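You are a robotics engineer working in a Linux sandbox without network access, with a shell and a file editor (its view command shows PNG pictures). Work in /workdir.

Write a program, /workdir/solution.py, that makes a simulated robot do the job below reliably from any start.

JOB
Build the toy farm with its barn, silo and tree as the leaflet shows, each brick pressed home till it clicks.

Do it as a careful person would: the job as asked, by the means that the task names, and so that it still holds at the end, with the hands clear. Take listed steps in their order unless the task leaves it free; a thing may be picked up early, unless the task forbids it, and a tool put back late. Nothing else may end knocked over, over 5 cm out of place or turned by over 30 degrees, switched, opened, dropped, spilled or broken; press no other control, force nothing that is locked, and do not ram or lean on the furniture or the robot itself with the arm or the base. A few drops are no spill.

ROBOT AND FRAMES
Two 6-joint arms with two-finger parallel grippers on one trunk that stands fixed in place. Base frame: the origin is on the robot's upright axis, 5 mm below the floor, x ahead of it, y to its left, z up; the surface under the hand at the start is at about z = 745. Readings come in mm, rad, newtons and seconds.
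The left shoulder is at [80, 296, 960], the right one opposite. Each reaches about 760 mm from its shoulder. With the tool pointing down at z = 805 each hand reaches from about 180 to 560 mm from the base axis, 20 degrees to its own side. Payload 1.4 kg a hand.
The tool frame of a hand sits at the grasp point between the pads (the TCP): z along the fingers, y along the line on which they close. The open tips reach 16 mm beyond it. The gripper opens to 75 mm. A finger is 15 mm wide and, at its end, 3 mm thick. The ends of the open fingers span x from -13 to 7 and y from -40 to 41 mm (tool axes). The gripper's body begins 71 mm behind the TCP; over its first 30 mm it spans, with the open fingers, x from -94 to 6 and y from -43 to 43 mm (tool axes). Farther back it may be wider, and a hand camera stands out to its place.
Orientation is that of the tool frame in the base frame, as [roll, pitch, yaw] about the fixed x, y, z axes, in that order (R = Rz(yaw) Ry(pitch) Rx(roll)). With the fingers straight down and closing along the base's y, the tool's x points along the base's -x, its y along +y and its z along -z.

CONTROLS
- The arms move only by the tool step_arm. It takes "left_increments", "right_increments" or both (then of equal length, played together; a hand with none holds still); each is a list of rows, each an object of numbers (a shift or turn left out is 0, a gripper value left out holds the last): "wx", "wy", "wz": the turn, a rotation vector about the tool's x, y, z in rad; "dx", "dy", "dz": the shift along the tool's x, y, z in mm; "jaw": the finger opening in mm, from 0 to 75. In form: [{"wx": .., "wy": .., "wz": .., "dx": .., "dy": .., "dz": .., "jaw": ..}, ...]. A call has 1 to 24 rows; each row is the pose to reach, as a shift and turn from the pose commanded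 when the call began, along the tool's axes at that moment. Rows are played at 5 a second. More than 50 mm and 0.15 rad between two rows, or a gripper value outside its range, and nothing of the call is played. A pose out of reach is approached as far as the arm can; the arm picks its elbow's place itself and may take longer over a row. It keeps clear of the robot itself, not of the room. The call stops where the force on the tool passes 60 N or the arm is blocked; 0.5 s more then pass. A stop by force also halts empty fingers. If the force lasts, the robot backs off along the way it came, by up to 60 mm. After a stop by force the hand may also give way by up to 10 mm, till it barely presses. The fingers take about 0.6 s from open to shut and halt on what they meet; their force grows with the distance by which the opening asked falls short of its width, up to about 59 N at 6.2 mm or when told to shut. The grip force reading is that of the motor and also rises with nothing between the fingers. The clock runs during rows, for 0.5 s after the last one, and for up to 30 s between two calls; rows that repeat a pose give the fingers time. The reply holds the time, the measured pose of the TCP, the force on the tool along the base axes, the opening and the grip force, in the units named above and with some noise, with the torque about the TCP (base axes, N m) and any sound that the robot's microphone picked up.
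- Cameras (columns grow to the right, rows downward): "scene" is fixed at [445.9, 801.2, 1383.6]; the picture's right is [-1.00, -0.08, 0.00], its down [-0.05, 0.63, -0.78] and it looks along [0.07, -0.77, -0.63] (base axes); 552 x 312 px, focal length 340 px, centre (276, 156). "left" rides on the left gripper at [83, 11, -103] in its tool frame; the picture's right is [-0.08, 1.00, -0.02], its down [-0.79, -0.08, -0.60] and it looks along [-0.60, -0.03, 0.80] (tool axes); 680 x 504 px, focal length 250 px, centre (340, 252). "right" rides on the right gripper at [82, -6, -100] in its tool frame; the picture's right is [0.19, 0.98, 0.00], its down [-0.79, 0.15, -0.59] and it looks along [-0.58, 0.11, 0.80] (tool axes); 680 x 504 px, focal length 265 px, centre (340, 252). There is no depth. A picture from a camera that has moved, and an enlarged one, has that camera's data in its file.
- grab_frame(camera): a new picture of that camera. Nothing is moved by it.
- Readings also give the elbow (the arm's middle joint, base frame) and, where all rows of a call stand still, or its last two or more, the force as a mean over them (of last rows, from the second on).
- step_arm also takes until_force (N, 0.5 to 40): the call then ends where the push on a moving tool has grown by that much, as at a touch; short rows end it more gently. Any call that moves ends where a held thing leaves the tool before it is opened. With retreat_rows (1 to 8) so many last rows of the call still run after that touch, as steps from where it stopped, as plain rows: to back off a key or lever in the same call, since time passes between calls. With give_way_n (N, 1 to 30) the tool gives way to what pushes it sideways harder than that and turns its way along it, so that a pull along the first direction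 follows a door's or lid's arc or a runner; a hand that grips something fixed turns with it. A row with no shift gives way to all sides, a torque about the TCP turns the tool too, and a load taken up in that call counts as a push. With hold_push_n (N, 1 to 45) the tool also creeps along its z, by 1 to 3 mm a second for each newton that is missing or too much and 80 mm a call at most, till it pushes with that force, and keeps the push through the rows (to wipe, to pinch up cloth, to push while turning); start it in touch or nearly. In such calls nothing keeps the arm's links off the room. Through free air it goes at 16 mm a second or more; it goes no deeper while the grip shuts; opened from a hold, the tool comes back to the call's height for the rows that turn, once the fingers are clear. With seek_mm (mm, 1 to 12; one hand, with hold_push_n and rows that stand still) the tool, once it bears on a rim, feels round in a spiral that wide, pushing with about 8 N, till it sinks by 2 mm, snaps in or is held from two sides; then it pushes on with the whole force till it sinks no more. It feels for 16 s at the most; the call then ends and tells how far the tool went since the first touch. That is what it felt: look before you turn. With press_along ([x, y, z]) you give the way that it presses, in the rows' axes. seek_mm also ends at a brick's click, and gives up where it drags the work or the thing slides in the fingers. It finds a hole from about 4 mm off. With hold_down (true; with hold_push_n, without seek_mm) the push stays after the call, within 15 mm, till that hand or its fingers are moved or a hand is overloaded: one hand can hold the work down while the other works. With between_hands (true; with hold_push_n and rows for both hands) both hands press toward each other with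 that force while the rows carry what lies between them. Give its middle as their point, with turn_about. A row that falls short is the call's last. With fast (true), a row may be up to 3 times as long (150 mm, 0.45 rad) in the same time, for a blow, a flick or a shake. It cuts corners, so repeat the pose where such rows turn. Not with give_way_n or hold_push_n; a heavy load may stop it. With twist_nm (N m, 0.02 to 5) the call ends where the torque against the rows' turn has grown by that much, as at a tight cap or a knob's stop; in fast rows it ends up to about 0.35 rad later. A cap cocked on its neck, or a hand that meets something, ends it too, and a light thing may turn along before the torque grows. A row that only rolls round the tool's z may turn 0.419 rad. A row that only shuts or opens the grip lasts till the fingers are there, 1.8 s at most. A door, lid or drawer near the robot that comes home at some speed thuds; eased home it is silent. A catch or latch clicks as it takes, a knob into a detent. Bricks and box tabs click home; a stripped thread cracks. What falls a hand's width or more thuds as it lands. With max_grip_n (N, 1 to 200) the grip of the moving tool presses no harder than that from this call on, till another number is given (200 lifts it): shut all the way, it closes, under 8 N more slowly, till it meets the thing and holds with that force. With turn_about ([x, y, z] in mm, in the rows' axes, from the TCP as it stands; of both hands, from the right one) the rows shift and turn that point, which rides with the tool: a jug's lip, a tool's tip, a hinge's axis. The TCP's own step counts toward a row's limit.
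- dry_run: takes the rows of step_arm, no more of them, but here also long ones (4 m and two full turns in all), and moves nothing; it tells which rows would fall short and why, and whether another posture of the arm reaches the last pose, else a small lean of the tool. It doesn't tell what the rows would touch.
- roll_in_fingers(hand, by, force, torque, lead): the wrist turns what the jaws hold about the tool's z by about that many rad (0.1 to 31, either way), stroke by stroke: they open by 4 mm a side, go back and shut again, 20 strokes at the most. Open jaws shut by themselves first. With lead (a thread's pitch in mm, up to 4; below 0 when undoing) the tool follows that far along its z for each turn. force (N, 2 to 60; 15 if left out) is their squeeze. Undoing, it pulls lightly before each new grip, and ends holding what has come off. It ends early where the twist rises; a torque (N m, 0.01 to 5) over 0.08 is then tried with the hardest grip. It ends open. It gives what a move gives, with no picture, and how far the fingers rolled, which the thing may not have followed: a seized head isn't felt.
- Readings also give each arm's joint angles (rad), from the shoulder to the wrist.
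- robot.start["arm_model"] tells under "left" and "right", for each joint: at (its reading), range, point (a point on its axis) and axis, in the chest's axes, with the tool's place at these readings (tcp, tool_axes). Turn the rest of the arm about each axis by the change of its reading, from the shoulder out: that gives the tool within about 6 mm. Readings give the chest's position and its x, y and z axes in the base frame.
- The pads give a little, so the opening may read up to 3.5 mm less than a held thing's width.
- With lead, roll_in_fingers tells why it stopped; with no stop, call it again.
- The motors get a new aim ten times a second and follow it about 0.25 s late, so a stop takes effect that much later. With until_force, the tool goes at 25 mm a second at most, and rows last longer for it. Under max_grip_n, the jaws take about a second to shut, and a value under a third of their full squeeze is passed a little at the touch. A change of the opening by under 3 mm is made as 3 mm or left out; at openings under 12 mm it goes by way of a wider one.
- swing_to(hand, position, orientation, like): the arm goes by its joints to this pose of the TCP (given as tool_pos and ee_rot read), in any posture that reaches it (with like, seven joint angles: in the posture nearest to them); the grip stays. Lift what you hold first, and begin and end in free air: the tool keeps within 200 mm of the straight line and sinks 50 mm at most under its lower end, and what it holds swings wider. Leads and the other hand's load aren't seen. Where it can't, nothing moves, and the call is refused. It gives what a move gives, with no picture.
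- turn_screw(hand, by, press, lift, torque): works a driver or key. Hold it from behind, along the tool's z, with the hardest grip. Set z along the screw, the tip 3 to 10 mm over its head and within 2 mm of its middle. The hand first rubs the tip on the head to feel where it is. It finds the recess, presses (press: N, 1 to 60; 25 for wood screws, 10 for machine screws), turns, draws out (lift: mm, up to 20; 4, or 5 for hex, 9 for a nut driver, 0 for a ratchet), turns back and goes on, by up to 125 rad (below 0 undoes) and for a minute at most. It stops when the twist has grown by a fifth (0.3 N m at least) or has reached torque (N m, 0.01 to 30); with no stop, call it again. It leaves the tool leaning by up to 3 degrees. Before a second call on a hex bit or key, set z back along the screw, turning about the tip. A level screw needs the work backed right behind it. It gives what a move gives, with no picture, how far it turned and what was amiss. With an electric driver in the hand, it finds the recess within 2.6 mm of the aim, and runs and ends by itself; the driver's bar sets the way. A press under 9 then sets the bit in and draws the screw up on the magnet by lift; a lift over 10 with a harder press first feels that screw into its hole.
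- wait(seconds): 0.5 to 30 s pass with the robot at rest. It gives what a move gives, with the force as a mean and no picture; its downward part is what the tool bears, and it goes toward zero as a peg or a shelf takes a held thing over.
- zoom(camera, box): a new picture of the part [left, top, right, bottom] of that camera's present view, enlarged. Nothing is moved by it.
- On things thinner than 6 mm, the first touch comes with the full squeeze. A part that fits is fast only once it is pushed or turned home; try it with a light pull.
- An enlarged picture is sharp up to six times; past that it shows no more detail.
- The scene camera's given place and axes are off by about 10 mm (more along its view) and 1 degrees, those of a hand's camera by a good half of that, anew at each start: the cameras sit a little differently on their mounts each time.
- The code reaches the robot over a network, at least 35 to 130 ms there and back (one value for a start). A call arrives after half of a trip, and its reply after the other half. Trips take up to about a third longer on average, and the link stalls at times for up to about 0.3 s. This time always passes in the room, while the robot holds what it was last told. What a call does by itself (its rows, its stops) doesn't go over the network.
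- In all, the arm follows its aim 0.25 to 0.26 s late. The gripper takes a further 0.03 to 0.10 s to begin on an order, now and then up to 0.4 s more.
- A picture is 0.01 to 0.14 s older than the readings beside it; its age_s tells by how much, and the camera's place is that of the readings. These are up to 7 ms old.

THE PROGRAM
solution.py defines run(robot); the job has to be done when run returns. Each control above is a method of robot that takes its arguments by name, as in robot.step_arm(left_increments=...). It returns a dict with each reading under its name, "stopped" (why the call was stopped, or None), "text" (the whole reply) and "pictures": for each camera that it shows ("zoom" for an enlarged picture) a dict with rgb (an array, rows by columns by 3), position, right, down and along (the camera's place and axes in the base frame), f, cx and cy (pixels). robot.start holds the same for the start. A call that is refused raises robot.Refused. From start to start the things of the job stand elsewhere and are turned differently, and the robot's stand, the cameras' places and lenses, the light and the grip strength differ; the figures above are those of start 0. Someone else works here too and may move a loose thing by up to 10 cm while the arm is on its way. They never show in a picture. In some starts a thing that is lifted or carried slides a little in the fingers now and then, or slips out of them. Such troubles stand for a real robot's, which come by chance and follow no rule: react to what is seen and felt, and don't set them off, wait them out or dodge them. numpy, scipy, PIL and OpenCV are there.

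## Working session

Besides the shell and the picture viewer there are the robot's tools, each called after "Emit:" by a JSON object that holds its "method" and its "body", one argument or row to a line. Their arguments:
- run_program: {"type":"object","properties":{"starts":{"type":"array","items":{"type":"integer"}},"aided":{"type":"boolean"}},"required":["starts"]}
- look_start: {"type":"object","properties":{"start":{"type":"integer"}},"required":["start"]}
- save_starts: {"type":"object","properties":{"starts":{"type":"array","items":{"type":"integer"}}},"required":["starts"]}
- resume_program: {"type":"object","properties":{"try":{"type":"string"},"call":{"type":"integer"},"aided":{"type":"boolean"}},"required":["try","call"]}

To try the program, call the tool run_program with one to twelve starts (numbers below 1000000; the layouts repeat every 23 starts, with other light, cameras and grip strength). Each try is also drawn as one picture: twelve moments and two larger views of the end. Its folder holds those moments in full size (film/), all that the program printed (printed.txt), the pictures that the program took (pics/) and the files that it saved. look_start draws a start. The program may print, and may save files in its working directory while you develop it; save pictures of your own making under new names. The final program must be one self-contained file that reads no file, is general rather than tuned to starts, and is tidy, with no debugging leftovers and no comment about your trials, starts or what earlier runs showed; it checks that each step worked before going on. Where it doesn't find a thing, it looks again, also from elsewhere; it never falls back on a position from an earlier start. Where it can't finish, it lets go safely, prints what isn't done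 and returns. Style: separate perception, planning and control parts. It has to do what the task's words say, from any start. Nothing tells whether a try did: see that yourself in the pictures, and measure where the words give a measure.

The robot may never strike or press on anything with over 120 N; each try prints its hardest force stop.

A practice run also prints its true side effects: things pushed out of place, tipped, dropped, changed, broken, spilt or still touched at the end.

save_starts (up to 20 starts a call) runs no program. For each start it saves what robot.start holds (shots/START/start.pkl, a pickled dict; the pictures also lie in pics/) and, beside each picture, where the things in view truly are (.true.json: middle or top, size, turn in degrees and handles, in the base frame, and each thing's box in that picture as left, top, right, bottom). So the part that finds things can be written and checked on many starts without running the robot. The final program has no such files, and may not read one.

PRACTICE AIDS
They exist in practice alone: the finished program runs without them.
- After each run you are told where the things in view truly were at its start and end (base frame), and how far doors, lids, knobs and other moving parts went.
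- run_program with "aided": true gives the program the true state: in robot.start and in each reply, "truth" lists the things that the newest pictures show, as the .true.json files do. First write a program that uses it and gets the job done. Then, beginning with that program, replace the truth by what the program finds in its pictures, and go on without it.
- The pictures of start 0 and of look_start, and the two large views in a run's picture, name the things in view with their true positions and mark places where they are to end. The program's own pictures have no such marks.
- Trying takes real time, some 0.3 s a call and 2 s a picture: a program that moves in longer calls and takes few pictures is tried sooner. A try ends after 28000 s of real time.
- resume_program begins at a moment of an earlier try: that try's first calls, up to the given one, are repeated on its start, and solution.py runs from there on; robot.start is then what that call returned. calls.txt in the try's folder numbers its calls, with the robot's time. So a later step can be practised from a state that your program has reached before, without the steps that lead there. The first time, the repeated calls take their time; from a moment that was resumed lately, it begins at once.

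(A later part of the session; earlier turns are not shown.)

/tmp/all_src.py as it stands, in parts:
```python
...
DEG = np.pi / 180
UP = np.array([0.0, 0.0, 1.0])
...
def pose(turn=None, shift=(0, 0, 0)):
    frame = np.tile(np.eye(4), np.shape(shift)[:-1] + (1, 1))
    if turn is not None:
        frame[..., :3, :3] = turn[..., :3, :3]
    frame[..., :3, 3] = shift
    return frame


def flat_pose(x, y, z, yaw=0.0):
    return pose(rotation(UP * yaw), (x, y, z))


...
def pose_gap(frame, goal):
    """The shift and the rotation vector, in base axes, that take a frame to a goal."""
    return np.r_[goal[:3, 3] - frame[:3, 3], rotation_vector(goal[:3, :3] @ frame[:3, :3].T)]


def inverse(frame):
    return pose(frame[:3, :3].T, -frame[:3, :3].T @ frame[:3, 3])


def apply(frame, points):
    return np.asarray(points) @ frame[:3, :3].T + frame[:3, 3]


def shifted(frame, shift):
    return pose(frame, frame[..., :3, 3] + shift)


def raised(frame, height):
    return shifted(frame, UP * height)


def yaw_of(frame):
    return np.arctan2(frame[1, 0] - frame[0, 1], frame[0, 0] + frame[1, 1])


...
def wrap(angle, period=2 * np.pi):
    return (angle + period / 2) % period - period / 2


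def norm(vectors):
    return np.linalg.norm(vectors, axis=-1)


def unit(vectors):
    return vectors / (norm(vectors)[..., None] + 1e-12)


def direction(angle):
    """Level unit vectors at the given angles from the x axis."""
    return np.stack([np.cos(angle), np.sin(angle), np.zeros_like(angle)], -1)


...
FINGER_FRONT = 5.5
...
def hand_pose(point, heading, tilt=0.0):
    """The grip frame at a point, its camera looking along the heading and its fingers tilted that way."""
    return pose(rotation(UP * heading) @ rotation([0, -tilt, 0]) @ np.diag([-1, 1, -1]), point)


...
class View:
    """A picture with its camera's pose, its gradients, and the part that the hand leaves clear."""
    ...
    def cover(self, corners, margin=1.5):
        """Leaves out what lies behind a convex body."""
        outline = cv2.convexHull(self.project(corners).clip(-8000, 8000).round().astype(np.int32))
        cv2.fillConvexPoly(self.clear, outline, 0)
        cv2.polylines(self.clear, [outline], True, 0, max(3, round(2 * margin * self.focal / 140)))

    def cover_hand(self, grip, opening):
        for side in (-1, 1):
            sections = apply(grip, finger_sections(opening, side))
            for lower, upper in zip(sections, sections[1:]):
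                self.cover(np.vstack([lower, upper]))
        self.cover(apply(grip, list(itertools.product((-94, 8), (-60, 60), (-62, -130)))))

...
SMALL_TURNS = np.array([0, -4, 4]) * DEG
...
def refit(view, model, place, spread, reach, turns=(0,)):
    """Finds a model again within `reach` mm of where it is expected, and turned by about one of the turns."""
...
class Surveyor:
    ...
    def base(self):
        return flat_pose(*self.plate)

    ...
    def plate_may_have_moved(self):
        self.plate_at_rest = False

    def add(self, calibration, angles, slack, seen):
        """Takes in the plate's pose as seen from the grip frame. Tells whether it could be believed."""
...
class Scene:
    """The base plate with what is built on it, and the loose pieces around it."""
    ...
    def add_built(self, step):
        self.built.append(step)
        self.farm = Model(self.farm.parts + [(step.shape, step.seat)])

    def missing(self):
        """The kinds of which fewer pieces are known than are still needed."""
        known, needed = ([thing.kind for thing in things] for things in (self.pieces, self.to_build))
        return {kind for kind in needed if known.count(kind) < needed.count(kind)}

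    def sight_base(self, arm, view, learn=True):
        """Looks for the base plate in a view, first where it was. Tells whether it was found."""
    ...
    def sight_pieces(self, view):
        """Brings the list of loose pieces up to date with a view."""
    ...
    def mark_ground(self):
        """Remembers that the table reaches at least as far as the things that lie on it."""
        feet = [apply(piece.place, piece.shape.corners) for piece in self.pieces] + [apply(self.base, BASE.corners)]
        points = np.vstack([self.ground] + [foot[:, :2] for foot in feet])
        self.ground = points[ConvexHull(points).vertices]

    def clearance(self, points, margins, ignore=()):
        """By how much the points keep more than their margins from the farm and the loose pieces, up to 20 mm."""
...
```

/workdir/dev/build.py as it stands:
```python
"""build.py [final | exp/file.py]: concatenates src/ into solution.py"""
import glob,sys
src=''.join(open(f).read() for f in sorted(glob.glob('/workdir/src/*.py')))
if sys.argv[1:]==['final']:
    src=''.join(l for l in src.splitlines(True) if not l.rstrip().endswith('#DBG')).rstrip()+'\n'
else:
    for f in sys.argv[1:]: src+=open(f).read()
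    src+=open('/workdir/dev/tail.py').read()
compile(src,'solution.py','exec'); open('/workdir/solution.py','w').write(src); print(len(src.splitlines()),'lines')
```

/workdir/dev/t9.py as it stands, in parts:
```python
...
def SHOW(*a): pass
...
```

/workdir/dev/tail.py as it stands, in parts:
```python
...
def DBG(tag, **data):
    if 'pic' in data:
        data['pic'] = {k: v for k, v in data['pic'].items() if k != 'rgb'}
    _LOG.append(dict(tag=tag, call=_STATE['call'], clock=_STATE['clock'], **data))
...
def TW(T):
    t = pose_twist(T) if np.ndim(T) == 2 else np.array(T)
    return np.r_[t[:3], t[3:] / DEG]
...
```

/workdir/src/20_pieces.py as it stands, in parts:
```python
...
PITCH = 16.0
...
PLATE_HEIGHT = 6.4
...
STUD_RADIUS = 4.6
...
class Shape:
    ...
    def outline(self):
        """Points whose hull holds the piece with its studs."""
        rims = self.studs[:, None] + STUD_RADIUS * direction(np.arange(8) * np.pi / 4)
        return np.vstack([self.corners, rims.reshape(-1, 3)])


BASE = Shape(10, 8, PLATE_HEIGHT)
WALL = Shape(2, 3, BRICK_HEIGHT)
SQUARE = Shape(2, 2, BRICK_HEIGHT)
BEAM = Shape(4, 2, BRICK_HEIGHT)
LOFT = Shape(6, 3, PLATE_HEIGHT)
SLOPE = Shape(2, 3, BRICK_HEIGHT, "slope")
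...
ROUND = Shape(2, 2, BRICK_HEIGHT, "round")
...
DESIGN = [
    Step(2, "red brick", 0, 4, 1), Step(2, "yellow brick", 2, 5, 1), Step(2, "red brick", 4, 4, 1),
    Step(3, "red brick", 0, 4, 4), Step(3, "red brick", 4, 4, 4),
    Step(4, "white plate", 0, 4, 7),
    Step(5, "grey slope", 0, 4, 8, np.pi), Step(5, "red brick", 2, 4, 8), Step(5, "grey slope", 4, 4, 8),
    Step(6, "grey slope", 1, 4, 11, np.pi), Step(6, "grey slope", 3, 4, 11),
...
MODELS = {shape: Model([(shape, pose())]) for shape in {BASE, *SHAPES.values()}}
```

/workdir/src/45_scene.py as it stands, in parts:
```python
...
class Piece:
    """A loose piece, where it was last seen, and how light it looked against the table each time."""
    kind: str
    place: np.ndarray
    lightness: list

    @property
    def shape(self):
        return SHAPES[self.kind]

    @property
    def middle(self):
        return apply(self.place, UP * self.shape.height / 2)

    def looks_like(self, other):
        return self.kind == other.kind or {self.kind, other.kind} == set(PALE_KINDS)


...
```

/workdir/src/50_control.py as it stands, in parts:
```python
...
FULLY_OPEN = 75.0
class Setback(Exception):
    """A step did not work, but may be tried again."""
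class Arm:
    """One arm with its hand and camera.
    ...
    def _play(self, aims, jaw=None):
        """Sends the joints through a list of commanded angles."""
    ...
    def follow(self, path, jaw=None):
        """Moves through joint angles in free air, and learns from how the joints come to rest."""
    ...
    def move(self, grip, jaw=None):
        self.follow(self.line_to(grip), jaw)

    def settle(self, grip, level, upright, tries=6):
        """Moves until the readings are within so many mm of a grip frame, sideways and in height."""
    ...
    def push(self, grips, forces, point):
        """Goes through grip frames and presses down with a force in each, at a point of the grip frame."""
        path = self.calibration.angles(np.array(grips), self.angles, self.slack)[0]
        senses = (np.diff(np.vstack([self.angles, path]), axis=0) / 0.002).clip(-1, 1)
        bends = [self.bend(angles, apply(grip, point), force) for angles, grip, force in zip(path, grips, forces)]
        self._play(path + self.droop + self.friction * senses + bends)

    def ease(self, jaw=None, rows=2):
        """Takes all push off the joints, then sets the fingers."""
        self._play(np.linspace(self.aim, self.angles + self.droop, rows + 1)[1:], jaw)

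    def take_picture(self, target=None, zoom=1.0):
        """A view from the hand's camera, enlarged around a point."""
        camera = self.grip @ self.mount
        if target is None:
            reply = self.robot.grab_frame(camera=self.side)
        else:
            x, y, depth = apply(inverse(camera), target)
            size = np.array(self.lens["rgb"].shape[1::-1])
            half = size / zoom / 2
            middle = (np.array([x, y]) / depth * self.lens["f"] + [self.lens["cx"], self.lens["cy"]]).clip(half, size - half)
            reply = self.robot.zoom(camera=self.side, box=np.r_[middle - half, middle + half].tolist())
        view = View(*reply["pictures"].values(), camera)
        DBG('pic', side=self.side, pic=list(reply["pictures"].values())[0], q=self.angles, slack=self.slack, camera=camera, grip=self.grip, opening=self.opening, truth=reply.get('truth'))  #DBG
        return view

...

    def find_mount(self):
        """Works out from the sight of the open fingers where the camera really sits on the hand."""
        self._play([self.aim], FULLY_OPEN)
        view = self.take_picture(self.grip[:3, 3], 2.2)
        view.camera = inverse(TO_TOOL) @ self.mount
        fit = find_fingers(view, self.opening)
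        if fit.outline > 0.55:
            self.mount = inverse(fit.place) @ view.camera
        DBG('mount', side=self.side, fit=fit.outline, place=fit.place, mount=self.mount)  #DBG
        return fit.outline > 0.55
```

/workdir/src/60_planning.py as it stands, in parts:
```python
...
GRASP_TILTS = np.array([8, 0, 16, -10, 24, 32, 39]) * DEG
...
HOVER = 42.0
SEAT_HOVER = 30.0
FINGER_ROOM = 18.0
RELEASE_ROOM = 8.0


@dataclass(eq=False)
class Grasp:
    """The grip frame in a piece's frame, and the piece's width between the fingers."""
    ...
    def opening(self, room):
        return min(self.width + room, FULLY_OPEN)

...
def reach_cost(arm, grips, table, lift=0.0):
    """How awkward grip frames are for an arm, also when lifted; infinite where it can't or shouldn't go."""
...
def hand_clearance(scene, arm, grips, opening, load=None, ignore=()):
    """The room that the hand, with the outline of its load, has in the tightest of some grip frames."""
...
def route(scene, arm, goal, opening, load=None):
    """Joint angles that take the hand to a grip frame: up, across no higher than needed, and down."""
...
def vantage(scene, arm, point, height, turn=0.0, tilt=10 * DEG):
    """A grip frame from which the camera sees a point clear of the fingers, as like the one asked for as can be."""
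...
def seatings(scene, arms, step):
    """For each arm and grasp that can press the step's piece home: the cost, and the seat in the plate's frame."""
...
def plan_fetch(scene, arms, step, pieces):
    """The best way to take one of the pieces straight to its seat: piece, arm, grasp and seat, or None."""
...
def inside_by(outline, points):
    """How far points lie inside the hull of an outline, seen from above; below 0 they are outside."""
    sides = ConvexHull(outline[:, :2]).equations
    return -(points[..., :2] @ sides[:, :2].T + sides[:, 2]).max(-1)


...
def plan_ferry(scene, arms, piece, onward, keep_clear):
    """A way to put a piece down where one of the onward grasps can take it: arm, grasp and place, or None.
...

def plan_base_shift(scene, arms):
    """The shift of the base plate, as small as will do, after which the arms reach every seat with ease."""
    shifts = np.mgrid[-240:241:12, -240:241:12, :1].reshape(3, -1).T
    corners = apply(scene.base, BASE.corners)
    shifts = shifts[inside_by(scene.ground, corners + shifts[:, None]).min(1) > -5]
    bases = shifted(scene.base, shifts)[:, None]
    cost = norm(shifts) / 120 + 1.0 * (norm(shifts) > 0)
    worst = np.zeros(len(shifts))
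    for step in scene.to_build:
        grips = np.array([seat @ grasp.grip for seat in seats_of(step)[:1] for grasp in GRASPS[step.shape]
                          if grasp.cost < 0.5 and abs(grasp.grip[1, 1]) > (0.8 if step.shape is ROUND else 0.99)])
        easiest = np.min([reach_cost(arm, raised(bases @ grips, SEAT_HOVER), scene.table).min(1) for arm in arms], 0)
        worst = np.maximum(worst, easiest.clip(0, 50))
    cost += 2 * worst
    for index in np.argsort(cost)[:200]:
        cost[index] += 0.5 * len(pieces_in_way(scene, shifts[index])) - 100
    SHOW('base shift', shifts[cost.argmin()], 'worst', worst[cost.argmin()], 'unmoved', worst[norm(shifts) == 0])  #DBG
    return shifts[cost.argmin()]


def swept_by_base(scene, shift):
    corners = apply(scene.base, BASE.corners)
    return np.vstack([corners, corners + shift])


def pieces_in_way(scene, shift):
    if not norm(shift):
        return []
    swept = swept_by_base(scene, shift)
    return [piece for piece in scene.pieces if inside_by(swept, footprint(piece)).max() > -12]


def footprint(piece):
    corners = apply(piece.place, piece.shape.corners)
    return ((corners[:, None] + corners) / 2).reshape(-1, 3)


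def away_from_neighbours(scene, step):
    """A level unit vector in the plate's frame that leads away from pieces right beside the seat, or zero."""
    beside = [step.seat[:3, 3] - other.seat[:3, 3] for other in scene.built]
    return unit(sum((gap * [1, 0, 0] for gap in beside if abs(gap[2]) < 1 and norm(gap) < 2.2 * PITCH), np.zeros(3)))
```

```bash
cd /workdir && python - <<'EOF'
s=open('src/50_control.py').read()
a=s.index('    def take_picture'); b=s.index('    def find_mount')
s=s[:a]+'''    def frame_around(self, points, border=14):
        """The part of the camera's picture that holds the points."""
        local = apply(inverse(self.grip @ self.mount), points)
        size = np.array(self.lens["rgb"].shape[1::-1])
        pixels = local[:, :2] / local[:, 2:].clip(20) * self.lens["f"] + [self.lens["cx"], self.lens["cy"]]
        low, high = (pixels.min(0) - border).clip(0, size), (pixels.max(0) + border).clip(0, size)
        half = size / 2 * np.clip(((high - low) / size).max(), 0.27, 0.8)
        middle = ((low + high) / 2).clip(half, size - half)
        return np.r_[middle - half, middle + half]

    def take_picture(self, box):
        picture = self.robot.zoom(camera=self.side, box=[float(edge) for edge in box])["pictures"]["zoom"]
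        DBG('pic', side=self.side, pic=picture, q=self.angles, slack=self.slack, camera=self.grip @ self.mount, grip=self.grip, opening=self.opening)  #DBG
        return View(picture, self.grip @ self.mount)

    def look(self, points=None, box=None):
        view = self.take_picture(self.frame_around(points) if box is None else box)
        view.cover_hand(self.grip, self.opening)
        return view

'''+s[b:]
s=s.replace("self.take_picture(self.grip[:3, 3], 2.2)","self.take_picture(self.frame_around(apply(self.grip, [[0, -75, -8], [0, 75, -8]])))")
s=s.replace("        self._play([self.aim], FULLY_OPEN)\n","        self.ease(FULLY_OPEN, 1)\n")
open('src/50_control.py','w').write(s)

s=open('src/60_planning.py').read()
s=s.replace('''def plan_base_shift(''','''def plan_drag(scene, arms, piece):
    """A way to draw a piece nearer under the shut fingers: the arm and its first and last grip frame, or None."""
    plans = []
    for arm in arms:
        away = (piece.middle - arm.linkage.foot) * [1, 1, 0]
        bearing = np.arctan2(away[1], away[0])
        tip = apply(piece.place, UP * piece.shape.top - [6 * (piece.shape is SLOPE), 0, 0]) + 4 * unit(away)
        wanted = np.clip(norm(away) - EASY_REACH, 40, 200)
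        for tilt, roll in itertools.product(np.arange(20, 66, 5) * DEG, np.array([-100, -70, 70, 100]) * DEG):
            first = hand_pose(tip + 2 * UP, bearing, tilt) @ flat_pose(0, 0, 0, roll)
            cost = reach_cost(arm, first, scene.table, DRAG_HOVER) + 3 * tilt
            if np.isfinite(cost):
                plans += [(cost + abs(swerve) * 3 + (1 - share) * 8, arm, first, direction(bearing + swerve) * -wanted * share)
                          for swerve in np.arange(-60, 61, 15) * DEG for share in (1, 0.7, 0.4)]
    for _, arm, first, shift in sorted(plans, key=lambda plan: plan[0]):
        shifts = np.linspace(0, shift, int(norm(shift) / 10) + 2)
        trail = (footprint(piece) + shifts[2:, None]).reshape(-1, 3)
        if inside_by(scene.ground, piece.middle + shift) > 0 and scene.clearance(trail, np.full(len(trail), 6), [piece]) > 0:
            if hand_clearance(scene, arm, shifted(first, shifts), 0, ignore=[piece]) > 0:
                return arm, first, shifted(first, shift)
    return None


def plan_base_grip(scene, arms, shift):
    """An arm and a grip frame, in the plate's frame, that hold the bare plate by its studs all through a shift."""
    plans = []
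    for arm, heading, tilt in itertools.product(arms, np.arange(4) * np.pi / 2, GRASP_TILTS):
        for ahead, aside in itertools.product((-2.5, -1.5, -0.5, 0.5, 1.5), (-2, -1, 0, 1, 2)):
            point = (direction(heading) * ahead + direction(heading + np.pi / 2) * aside) * PITCH
            grip = hand_pose(point + UP * (BASE.height + FINGER_FRONT * abs(np.sin(tilt))), heading, tilt)
            ends = shifted(scene.base @ grip, np.array([0 * shift, shift]))
            plans.append((reach_cost(arm, ends, scene.table, HOVER).max() + norm(point) / 20 + 3 * abs(tilt), arm, grip))
    for cost, arm, grip in sorted(plans, key=lambda plan: plan[0]):
        grips = shifted(scene.base @ grip, np.linspace(0, shift, 12))
        if np.isfinite(cost) and hand_clearance(scene, arm, grips, STUD_GRIP + 4, ignore=[BASE]) > 0:
            return arm, grip
    return None


def plan_base_shift(''').replace("RELEASE_ROOM = 8.0\n","RELEASE_ROOM = 8.0\nEASY_REACH = 490.0\nDRAG_HOVER = 25.0\nSTUD_GRIP = 3 * PITCH + 2 * STUD_RADIUS\n")
open('src/60_planning.py','w').write(s)
EOF
cat > src/70_job.py <<'EOF'
# ======================================================================================
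# The job
# ======================================================================================

IN_HAND = np.array([3, 3, 3, 2 * DEG, 2 * DEG, 0.2])
NEAR_TABLE = np.array([20, 20, 2, 0.2 * DEG, 0.2 * DEG, 0.5])
SURVEY_BOXES = [(0, 0, 370, 274), (155, 0, 525, 274), (310, 0, 680, 274)]


def disc(point, radius):
    return point + radius * direction(np.arange(8) * np.pi / 4)


class Builder:
    def __init__(self, robot):
        self.arms = [Arm(robot, side) for side in ("left", "right")]
        self.scene = Scene([arm.calibration for arm in self.arms])
        self.parked, self.in_hand = set(), None

    def park(self, arm):
        if arm not in self.parked:
            side = np.sign(arm.linkage.foot[1])
            rest = hand_pose([290, side * 460, self.scene.table + 170], side * 0.6)
            arm.follow(route(self.scene, arm, rest, FULLY_OPEN), FULLY_OPEN)
            self.parked.add(arm)

    def go(self, arm, grip, opening=None, piece=None):
        """Takes a hand, with the piece it holds, to a grip frame, once the other arm is out of the way."""
        for other in self.arms:
            if other is not arm:
                self.park(other)
        self.parked.discard(arm)
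        load = apply(self.in_hand, piece.shape.skin) if piece else None
        arm.follow(route(self.scene, arm, grip, max(arm.opening, opening or 0), load), opening)

    def go_to_see(self, arm, point, height, turn=0.0, tilt=10 * DEG):
        grip = vantage(self.scene, arm, np.array([*point[:2], self.scene.table]), height, turn, tilt)
        if grip is not None:
            self.go(arm, grip, FULLY_OPEN)
        return grip is not None

    def find_base(self, arm):
        scene = self.scene
        spots = [] if scene.base is None else [scene.base[:2, 3]]
        for spot in spots + [(460, 0), (600, 0), (460, 200), (460, -200), (330, 0)]:
            if self.go_to_see(arm, spot, 270) and any(scene.sight_base(arm, arm.look(box=SURVEY_BOXES[k])) for k in (1, 0, 2)):
                return
        raise Setback("the base plate was not found")

    def calibrate(self, arm):
        scene = self.scene
        for turn in (0, 0.6, -0.6):
            if self.go_to_see(arm, arm.linkage.foot * [0, 0.5, 0] + [430, 0, 0], 270, turn) and arm.find_mount():
                break
        self.find_base(arm)
        for height, turn, tilt in ((190, -60, 0), (200, 0, 30), (190, 60, 10), (180, 0, 0)):
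            if self.go_to_see(arm, scene.base[:3, 3], height, turn * DEG, tilt * DEG):
                scene.sight_base(arm, arm.look(apply(scene.base, BASE.corners)))

    def survey(self, arm, spots):
        side = np.sign(arm.linkage.foot[1])
        for x, y in spots:
            if self.scene.missing() and self.go_to_see(arm, (x, side * y), 290, 0, 5 * DEG):
                for box in SURVEY_BOXES:
                    self.scene.sight_pieces(arm.look(box=box))
        self.scene.mark_ground()

    def approach(self, arm, piece, grip, opening):
        """Goes to a grip frame over a piece and looks. Tells whether the piece still lies as planned."""
        planned = piece.place
        self.go(arm, grip, opening)
        self.scene.sight_pieces(arm.look(disc(piece.middle, piece.shape.radius + 45)))
        gap = pose_gap(planned, piece.place)
        turn = wrap(gap[5], piece.shape.period)
        piece.place = piece.place @ flat_pose(0, 0, 0, turn - gap[5])
        SHOW('  approach', piece in self.scene.pieces, gap[:3], turn / DEG)  #DBG
        return piece in self.scene.pieces and norm(gap[:2]) < 10 and abs(turn) < 8 * DEG

    def pick(self, arm, piece, grasp):
        shape = piece.shape
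        SHOW('PICK', piece.kind, arm.side, piece.middle, 'tilt', grasp.tilt / DEG, 'width', grasp.width)  #DBG
        if not self.approach(arm, piece, raised(piece.place @ grasp.grip, grasp.hover), grasp.opening(FINGER_ROOM)):
            raise Setback(f"the {piece.kind} is not where it was")
        arm.settle(raised(piece.place @ grasp.grip, 22), 4, 5, 2)
        arm.move(raised(piece.place @ grasp.grip, 1.5))
        view = arm.look(apply(piece.place, shape.outline))
        fit = refit(view, MODELS[shape], piece.place, NEAR_TABLE, 6, SMALL_TURNS)
        DBG('fit', kind=piece.kind, place=fit.place, expected=piece.place, stage='low')  #DBG
        SHOW('  low look', fit.outline, fit.studs, TW(pose_gap(piece.place, fit.place)), 'z', fit.place[2, 3] - self.scene.table)  #DBG
        if fit.score > 0.4:
            piece.place = fit.place
        arm.settle(piece.place @ grasp.grip, 1.8, 1.5 if shape.height > PLATE_HEIGHT else 0.8)
        arm.ease(0, 1)
        self.in_hand = inverse(arm.grip) @ piece.place
        self.in_hand[1, 3] = 0
        SHOW('  gripped', arm.opening, TW(self.in_hand @ grasp.grip))  #DBG
        self.check_load(arm, piece, grasp)
        self.scene.pieces.remove(piece)
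        arm.move(raised(arm.grip, 15))

    def check_load(self, arm, piece, grasp):
        if not -3.5 < arm.opening - grasp.width < 1.5:
            raise Setback(f"the {piece.kind} is not between the fingers")

    def sight_load(self, arm, piece, view):
        fit = refit(view, MODELS[piece.shape], arm.grip @ self.in_hand, IN_HAND, 5, SMALL_TURNS)
        DBG('fit', kind=piece.kind, place=fit.place, expected=arm.grip @ self.in_hand, stage='hand')  #DBG
        SHOW('  in hand', fit.outline, fit.studs, TW(inverse(arm.grip) @ fit.place @ inverse(self.in_hand)))  #DBG
        self.in_hand = inverse(arm.grip) @ fit.place
        view.cover(apply(fit.place, piece.shape.outline))

    def let_go(self, arm, opening):
        arm.ease(rows=3)
        arm.ease(opening, 1)

    def put_down(self, arm, piece, grasp, place):
        SHOW('PUT', piece.kind, place[:3, 3])  #DBG
        grip = place @ inverse(self.in_hand)
        self.go(arm, raised(grip, 15), piece=piece)
        self.check_load(arm, piece, grasp)
        arm.push([raised(grip, z) for z in (8, 3, 0, -1, -1)], [0, 0, 1, 2, 2], self.in_hand[:3, 3])
        piece.place = flat_pose(*(arm.grip @ self.in_hand)[:2, 3], self.scene.table, yaw_of(arm.grip @ self.in_hand))
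        SHOW('  put z', (arm.grip @ self.in_hand)[2, 3] - self.scene.table)  #DBG
        self.scene.pieces.append(piece)
        self.let_go(arm, grasp.opening(FINGER_ROOM))
        arm.move(raised(arm.grip, 30))

    def drag(self, arm, piece, first, last):
        SHOW('DRAG', piece.kind, arm.side, piece.middle, last[:3, 3] - first[:3, 3], first[:3, 2])  #DBG
        self.go(arm, raised(first, DRAG_HOVER), 0)
        arm.push([raised(first, z) for z in (14, 7, 2, -2, -3)], [0, 0, 0, 2, 3], np.zeros(3))
        SHOW('  drag contact', TW(pose_gap(first, arm.grip)), arm.force)  #DBG
        shift = last[:3, 3] - first[:3, 3]
        grips = shifted(raised(first, -3), np.linspace(0, shift, int(norm(shift) / 10) + 2))
        arm.push(grips, [3] * len(grips), np.zeros(3))
        SHOW('  drag end', TW(pose_gap(last, arm.grip)), arm.force)  #DBG
        piece.place = shifted(piece.place, (arm.grip[:3, 3] - first[:3, 3]) * [1, 1, 0])
        arm.ease()
        arm.move(raised(arm.grip, DRAG_HOVER))

    def inspect(self, piece):
        arm = min(self.arms, key=lambda arm: norm(piece.middle - arm.linkage.foot))
        if self.go_to_see(arm, piece.middle, 190):
            self.scene.sight_pieces(arm.look(disc(piece.middle, 100)))

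    def shift_base(self, shift):
        scene = self.scene
        goal = shifted(scene.base, shift)
        arm, grip = plan_base_grip(scene, self.arms, shift)
        SHOW('SHIFT BASE', arm.side, shift, TW(grip))  #DBG
        self.go(arm, raised(scene.base @ grip, 20), STUD_GRIP + 4)
        scene.sight_base(arm, arm.look(disc((scene.base @ grip)[:3, 3], 70)))
        arm.settle(raised(scene.base @ grip, 6), 1.0, 1.5)
        arm.push([scene.base @ grip] * 2, [1, 2], np.zeros(3))
        SHOW('  base contact', TW(pose_gap(scene.base @ grip, arm.grip)))  #DBG
        arm._play([arm.aim], 0)
        start = arm.grip
        grips = shifted(start, np.linspace(0, shift, int(norm(shift) / 10) + 2))
        arm.push(list(grips) + [grips[-1]], [1] * (len(grips) + 1), np.zeros(3))
        SHOW('  base end', arm.opening, TW(pose_gap(grips[-1], arm.grip)))  #DBG
        self.let_go(arm, STUD_GRIP + 4)
        scene.surveyor.plate[:2] += (arm.grip - start)[:2, 3]
        scene.surveyor.plate_may_have_moved()
        scene.base = scene.surveyor.base
        arm.move(raised(arm.grip, HOVER))
        if not scene.sight_base(arm, arm.look(apply(scene.base, BASE.corners))):
            self.find_base(arm)
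        SHOW('  base left', TW(pose_gap(scene.base, goal)))  #DBG

    def misfit(self, arm, piece, seat, learn=False):
        """Looks at the held piece and the plate together; gives the piece's pose in its seat's frame."""
        scene = self.scene
        beneath = apply(scene.base, seat[:3, 3] * [0.75, 0.75, 0])
        view = arm.look(np.vstack([apply(arm.grip @ self.in_hand, piece.shape.outline), disc(beneath, 58)]))
        self.sight_load(arm, piece, view)
        if not scene.sight_base(arm, view, learn):
            raise Setback("the base plate is not where it was")
        return inverse(scene.base @ seat) @ arm.grip @ self.in_hand

    def press_home(self, arm, piece, grasp, step, seat):
        scene = self.scene
        aside = away_from_neighbours(scene, step)

        def grip_at(height, offset=0.0):
            return scene.base @ shifted(seat, UP * height + aside * offset) @ inverse(self.in_hand)

        SHOW('PLACE', step, arm.side, aside)  #DBG
        self.go(arm, grip_at(SEAT_HOVER if norm(aside) else 18, 4), piece=piece)
        self.check_load(arm, piece, grasp)
        SHOW('  hover', TW(self.misfit(arm, piece, seat, True)))
        if norm(aside):
            arm.settle(grip_at(26, 4), 2.5, 3)
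            arm.move(grip_at(8, 4))
        for attempt in range(6):
            for _ in range(4):
                arm.settle(grip_at(7, 0.3), 0.6, 1.3)
                off = self.misfit(arm, piece, seat)
                SHOW('  aligned', TW(off))  #DBG
                if norm(off[:2, 3]) < 0.9:
                    break
            arm.push([grip_at(3.5), grip_at(3.5)], [2, 4], self.in_hand[:3, 3])
            arm.heard = ""
            SHOW('  touch', TW(self.misfit(arm, piece, seat)), arm.force)
            for force in (10, 20, 30, 42):
                here = arm.grip
                goal = pose(grip_at(0), here[:3, 3])
                arm.push([goal] * 2, [force - 4, force], self.in_hand[:3, 3])
                off = self.misfit(arm, piece, seat)
                SHOW('  press', force, TW(off), arm.force)  #DBG
                if "click" in arm.heard or off[2, 3] < 0.5:
                    break
            scene.surveyor.plate_may_have_moved()
            if "click" in arm.heard or off[2, 3] < 0.5:
                break
            arm.ease(rows=4)
            arm.move(raised(arm.grip, 4))
        else:
            raise Setback(f"the {step} did not click")
        self.let_go(arm, grasp.opening(RELEASE_ROOM))
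        arm.move(raised(arm.grip, 35))
        scene.add_built(step)

    def bring_nearer(self, piece, onward, keep_clear):
        plan = plan_ferry(self.scene, self.arms, piece, onward, keep_clear)
        if plan:
            arm, grasp, place = plan
            self.pick(arm, piece, grasp)
            self.put_down(arm, piece, grasp, place)
            return
        self.inspect(piece)
        plan = plan_drag(self.scene, self.arms, piece) if piece in self.scene.pieces else None
        if not plan:
            raise Setback(f"the {piece.kind} cannot be reached")
        self.drag(plan[0], piece, *plan[1:])
        self.inspect(piece)

    def build(self, step):
        scene = self.scene
        for _ in range(6):
            pieces = [piece for piece in scene.pieces if piece.kind == step.kind]
            plan = plan_fetch(scene, self.arms, step, pieces)
            if plan:
                piece, arm, grasp, seat = plan
                self.pick(arm, piece, grasp)
                return self.press_home(arm, piece, grasp, step, seat)
            onward = {key: cost for key, (cost, _) in seatings(scene, self.arms, step).items()}
            self.bring_nearer(min(pieces, key=lambda piece: norm(piece.middle - scene.base[:3, 3])), onward, swept_by_base(scene, 0))

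    def prepare(self):
        scene = self.scene
        for arm in self.arms:
            self.calibrate(arm)
            self.survey(arm, [(300, 250), (460, 300), (650, 250)])
        for arm in self.arms[::-1]:
            self.survey(arm, [(320, 40), (560, 40), (620, 450), (380, 500)])
        SHOW('missing', scene.missing(), [(p.kind, np.round(p.lightness, 2).tolist()) for p in scene.pieces if p.shape is ROUND])  #DBG
        shift = plan_base_shift(scene, self.arms)
        for piece in pieces_in_way(scene, shift):
            self.bring_nearer(piece, {}, swept_by_base(scene, shift))
        if norm(shift):
            self.shift_base(shift)


def run(robot):
    builder = Builder(robot)
    builder.prepare()
    fails = 0
    for step in DESIGN[:NSTEPS]:
        while step not in builder.scene.built:
            try:
                builder.build(step)
            except Setback as setback:
                SHOW('SETBACK', setback)
                fails += 1
                if fails > 3 or 'where it was' not in str(setback) or 'base' in str(setback): raise
EOF
python - <<'EOF'
s=open('/workdir/src/20_pieces.py').read()
s=s.replace('''        return np.vstack([self.corners, rims.reshape(-1, 3)])
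''','''        return np.vstack([self.corners, rims.reshape(-1, 3)])

    @property
    def skin(self):
        """Points spread over the piece's body."""
        corners = self.corners[::len(self.corners) // 32 + 1]
        return np.unique((corners[:, None] * 2 + corners).reshape(-1, 3) / 3, axis=0)
''')
open('/workdir/src/20_pieces.py','w').write(s)
s=open('/workdir/src/60_planning.py').read()
a=s.index('def footprint'); b=s.index('def away_from')
s=(s[:a]+s[b:]).replace('footprint(piece)','apply(piece.place, piece.shape.skin)')
open('/workdir/src/60_planning.py','w').write(s)
EOF
echo "NSTEPS=6" > exp/n.py; python dev/build.py exp/n.py
```

```text
1787 lines
```

Emit:
{"method": "run_program", "body": {
  "starts": [19,22],
  "aided": true
}}

```text
start 19: the program ran to its end; ended at 29 s after 18 calls; force stops 0; side effects: none; picture: runs/012_start19/film.png
truly, at the start (base frame, mm): beige base plate middle [418.0, 108.0, 749.0], turned -94.0 degrees; red two-by-three brick middle [529.0, -98.0, 756.0], turned -102.0 degrees; red two-by-three brick middle [372.0, 358.0, 756.0], turned -158.0 degrees; yellow two-by-two brick middle [458.0, -154.0, 756.0], turned 21.0 degrees; red two-by-three brick middle [291.0, -256.0, 756.0], turned -66.0 degrees; red two-by-three brick middle [577.0, 226.0, 756.0], turned 101.0 degrees; white three-by-six building plate middle [464.0, 458.0, 749.0], turned 95.0 degrees; red two-by-three brick middle [367.0, -255.0, 756.0], turned -178.0 degrees; grey two-by-three sloped brick middle [324.0, 584.0, 756.0], turned 120.0 degrees; grey two-by-three sloped brick middle [565.0, 121.0, 756.0], turned -127.0 degrees; grey two-by-three sloped brick middle [392.0, 285.0, 756.0], turned 3.0 degrees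; grey two-by-three sloped brick middle [309.0, -9.0, 756.0], turned -131.0 degrees; white two-by-three building tile middle [323.0, 227.0, 747.0], turned -68.0 degrees; blue round brick middle [409.0, -28.0, 756.0], turned -47.0 degrees; white round brick middle [418.0, -301.0, 756.0], turned 136.0 degrees; blue round brick middle [626.0, -292.0, 756.0], turned -39.0 degrees
truly, at the end (base frame, mm): beige base plate middle [418.0, 108.0, 749.0], turned -94.0 degrees; red two-by-three brick middle [529.0, -98.0, 756.0], turned -102.0 degrees; red two-by-three brick middle [372.0, 358.0, 756.0], turned -158.0 degrees; yellow two-by-two brick middle [458.0, -154.0, 756.0], turned 21.0 degrees; red two-by-three brick middle [291.0, -256.0, 756.0], turned -66.0 degrees; red two-by-three brick middle [577.0, 226.0, 756.0], turned 101.0 degrees; white three-by-six building plate middle [464.0, 458.0, 749.0], turned 95.0 degrees; red two-by-three brick middle [367.0, -255.0, 756.0], turned -178.0 degrees; grey two-by-three sloped brick middle [324.0, 584.0, 756.0], turned 120.0 degrees; grey two-by-three sloped brick middle [565.0, 121.0, 756.0], turned -127.0 degrees; grey two-by-three sloped brick middle [392.0, 285.0, 756.0], turned 3.0 degrees; grey two-by-three sloped brick middle [309.0, -9.0, 756.0], turned -131.0 degrees; white two-by-three building tile middle [323.0, 227.0, 747.0], turned -68.0 degrees; blue round brick middle [409.0, -28.0, 756.0], turned -47.0 degrees; white round brick middle [418.0, -301.0, 756.0], turned 136.0 degrees; blue round brick middle [626.0, -292.0, 756.0], turned -39.0 degrees
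CRASH + self.friction * senses, jaw)
    ~~~~~~~~~~^^^^^^^^^^^^^^^^^^^^^^^^^^^^^^^^^^^^^^^^^^^^^^^^^
  File "solution.py", line 1096, in _play
    raise Setback(f"the {self.side} arm did not get there: {reply['stopped'] or 'out of reach'}")
<run_path>.Setback: the left arm did not get there: out of reach

start 22: the program ran to its end; ended at 356 s after 300 calls; force stops 0; side effects: toy farm is still touched; picture: runs/012_start22/film.png
truly, at the start (base frame, mm): beige base plate middle [545.0, 112.0, 752.0], turned -11.0 degrees; red two-by-three brick middle [477.0, 551.0, 758.0], turned -76.0 degrees; red two-by-three brick middle [373.0, 351.0, 758.0], turned 20.0 degrees; yellow two-by-two brick middle [336.0, -257.0, 758.0], turned -7.0 degrees; red two-by-three brick middle [587.0, -230.0, 758.0], turned 27.0 degrees; red two-by-three brick middle [352.0, 186.0, 758.0], turned 132.0 degrees; white three-by-six building plate middle [476.0, 251.0, 752.0], turned 165.0 degrees; red two-by-three brick middle [574.0, 228.0, 758.0], turned 154.0 degrees; grey two-by-three sloped brick middle [489.0, -328.0, 758.0], turned 153.0 degrees; grey two-by-three sloped brick middle [541.0, 481.0, 758.0], turned 72.0 degrees; grey two-by-three sloped brick middle [563.0, -131.0, 758.0], turned 103.0 degrees; grey two-by-three sloped brick middle [477.0, -147.0, 758.0], turned -12.0 degrees; white two-by-three building tile middle [429.0, 440.0, 750.0], turned -119.0 degrees; blue round brick middle [334.0, 132.0, 758.0], turned 47.0 degrees; white round brick middle [660.0, 407.0, 758.0], turned -95.0 degrees; blue round brick middle [537.0, 362.0, 758.0], turned 61.0 degrees
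truly, at the end (base frame, mm): beige base plate middle [446.0, 151.0, 752.0], turned -12.0 degrees; red two-by-three brick middle [477.0, 551.0, 758.0], turned -76.0 degrees; red two-by-three brick middle [441.0, 184.0, 771.0], turned 77.0 degrees; yellow two-by-two brick middle [336.0, -257.0, 758.0], turned -7.0 degrees; red two-by-three brick middle [587.0, -230.0, 758.0], turned 27.0 degrees; red two-by-three brick middle [330.0, 429.0, 758.0], turned -150.0 degrees; white three-by-six building plate middle [476.0, 251.0, 752.0], turned 165.0 degrees; red two-by-three brick middle [574.0, 228.0, 758.0], turned 154.0 degrees; grey two-by-three sloped brick middle [489.0, -328.0, 758.0], turned 153.0 degrees; grey two-by-three sloped brick middle [541.0, 481.0, 758.0], turned 72.0 degrees; grey two-by-three sloped brick middle [563.0, -131.0, 758.0], turned 103.0 degrees; grey two-by-three sloped brick middle [477.0, -147.0, 758.0], turned -12.0 degrees; white two-by-three building tile middle [429.0, 440.0, 750.0], turned -119.0 degrees; blue round brick middle [324.0, 134.0, 758.0], turned 48.0 degrees; white round brick middle [660.0, 407.0, 758.0], turned -95.0 degrees; blue round brick middle [537.0, 362.0, 758.0], turned 61.0 degrees
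CRASH lution.py", line 1718, in build
    return self.press_home(arm, piece, grasp, step, seat)
           ~~~~~~~~~~~~~~~^^^^^^^^^^^^^^^^^^^^^^^^^^^^^^^
  File "solution.py", line 1691, in press_home
    raise Setback(f"the {step} did not click")
<run_path>.Setback: the red brick of step 2 did not click
```

```bash
cd /workdir && wc -l src/*.py && ls runs | tail -5
```

```text
   97 src/10_geometry.py
  177 src/20_pieces.py
  105 src/25_robot.py
  188 src/30_vision.py
  199 src/35_find.py
  101 src/40_calibration.py
  142 src/45_scene.py
  170 src/50_control.py
  294 src/60_planning.py
  275 src/70_job.py
 1748 total
011_start12
011_start14
011_start2
012_start19
012_start22
```

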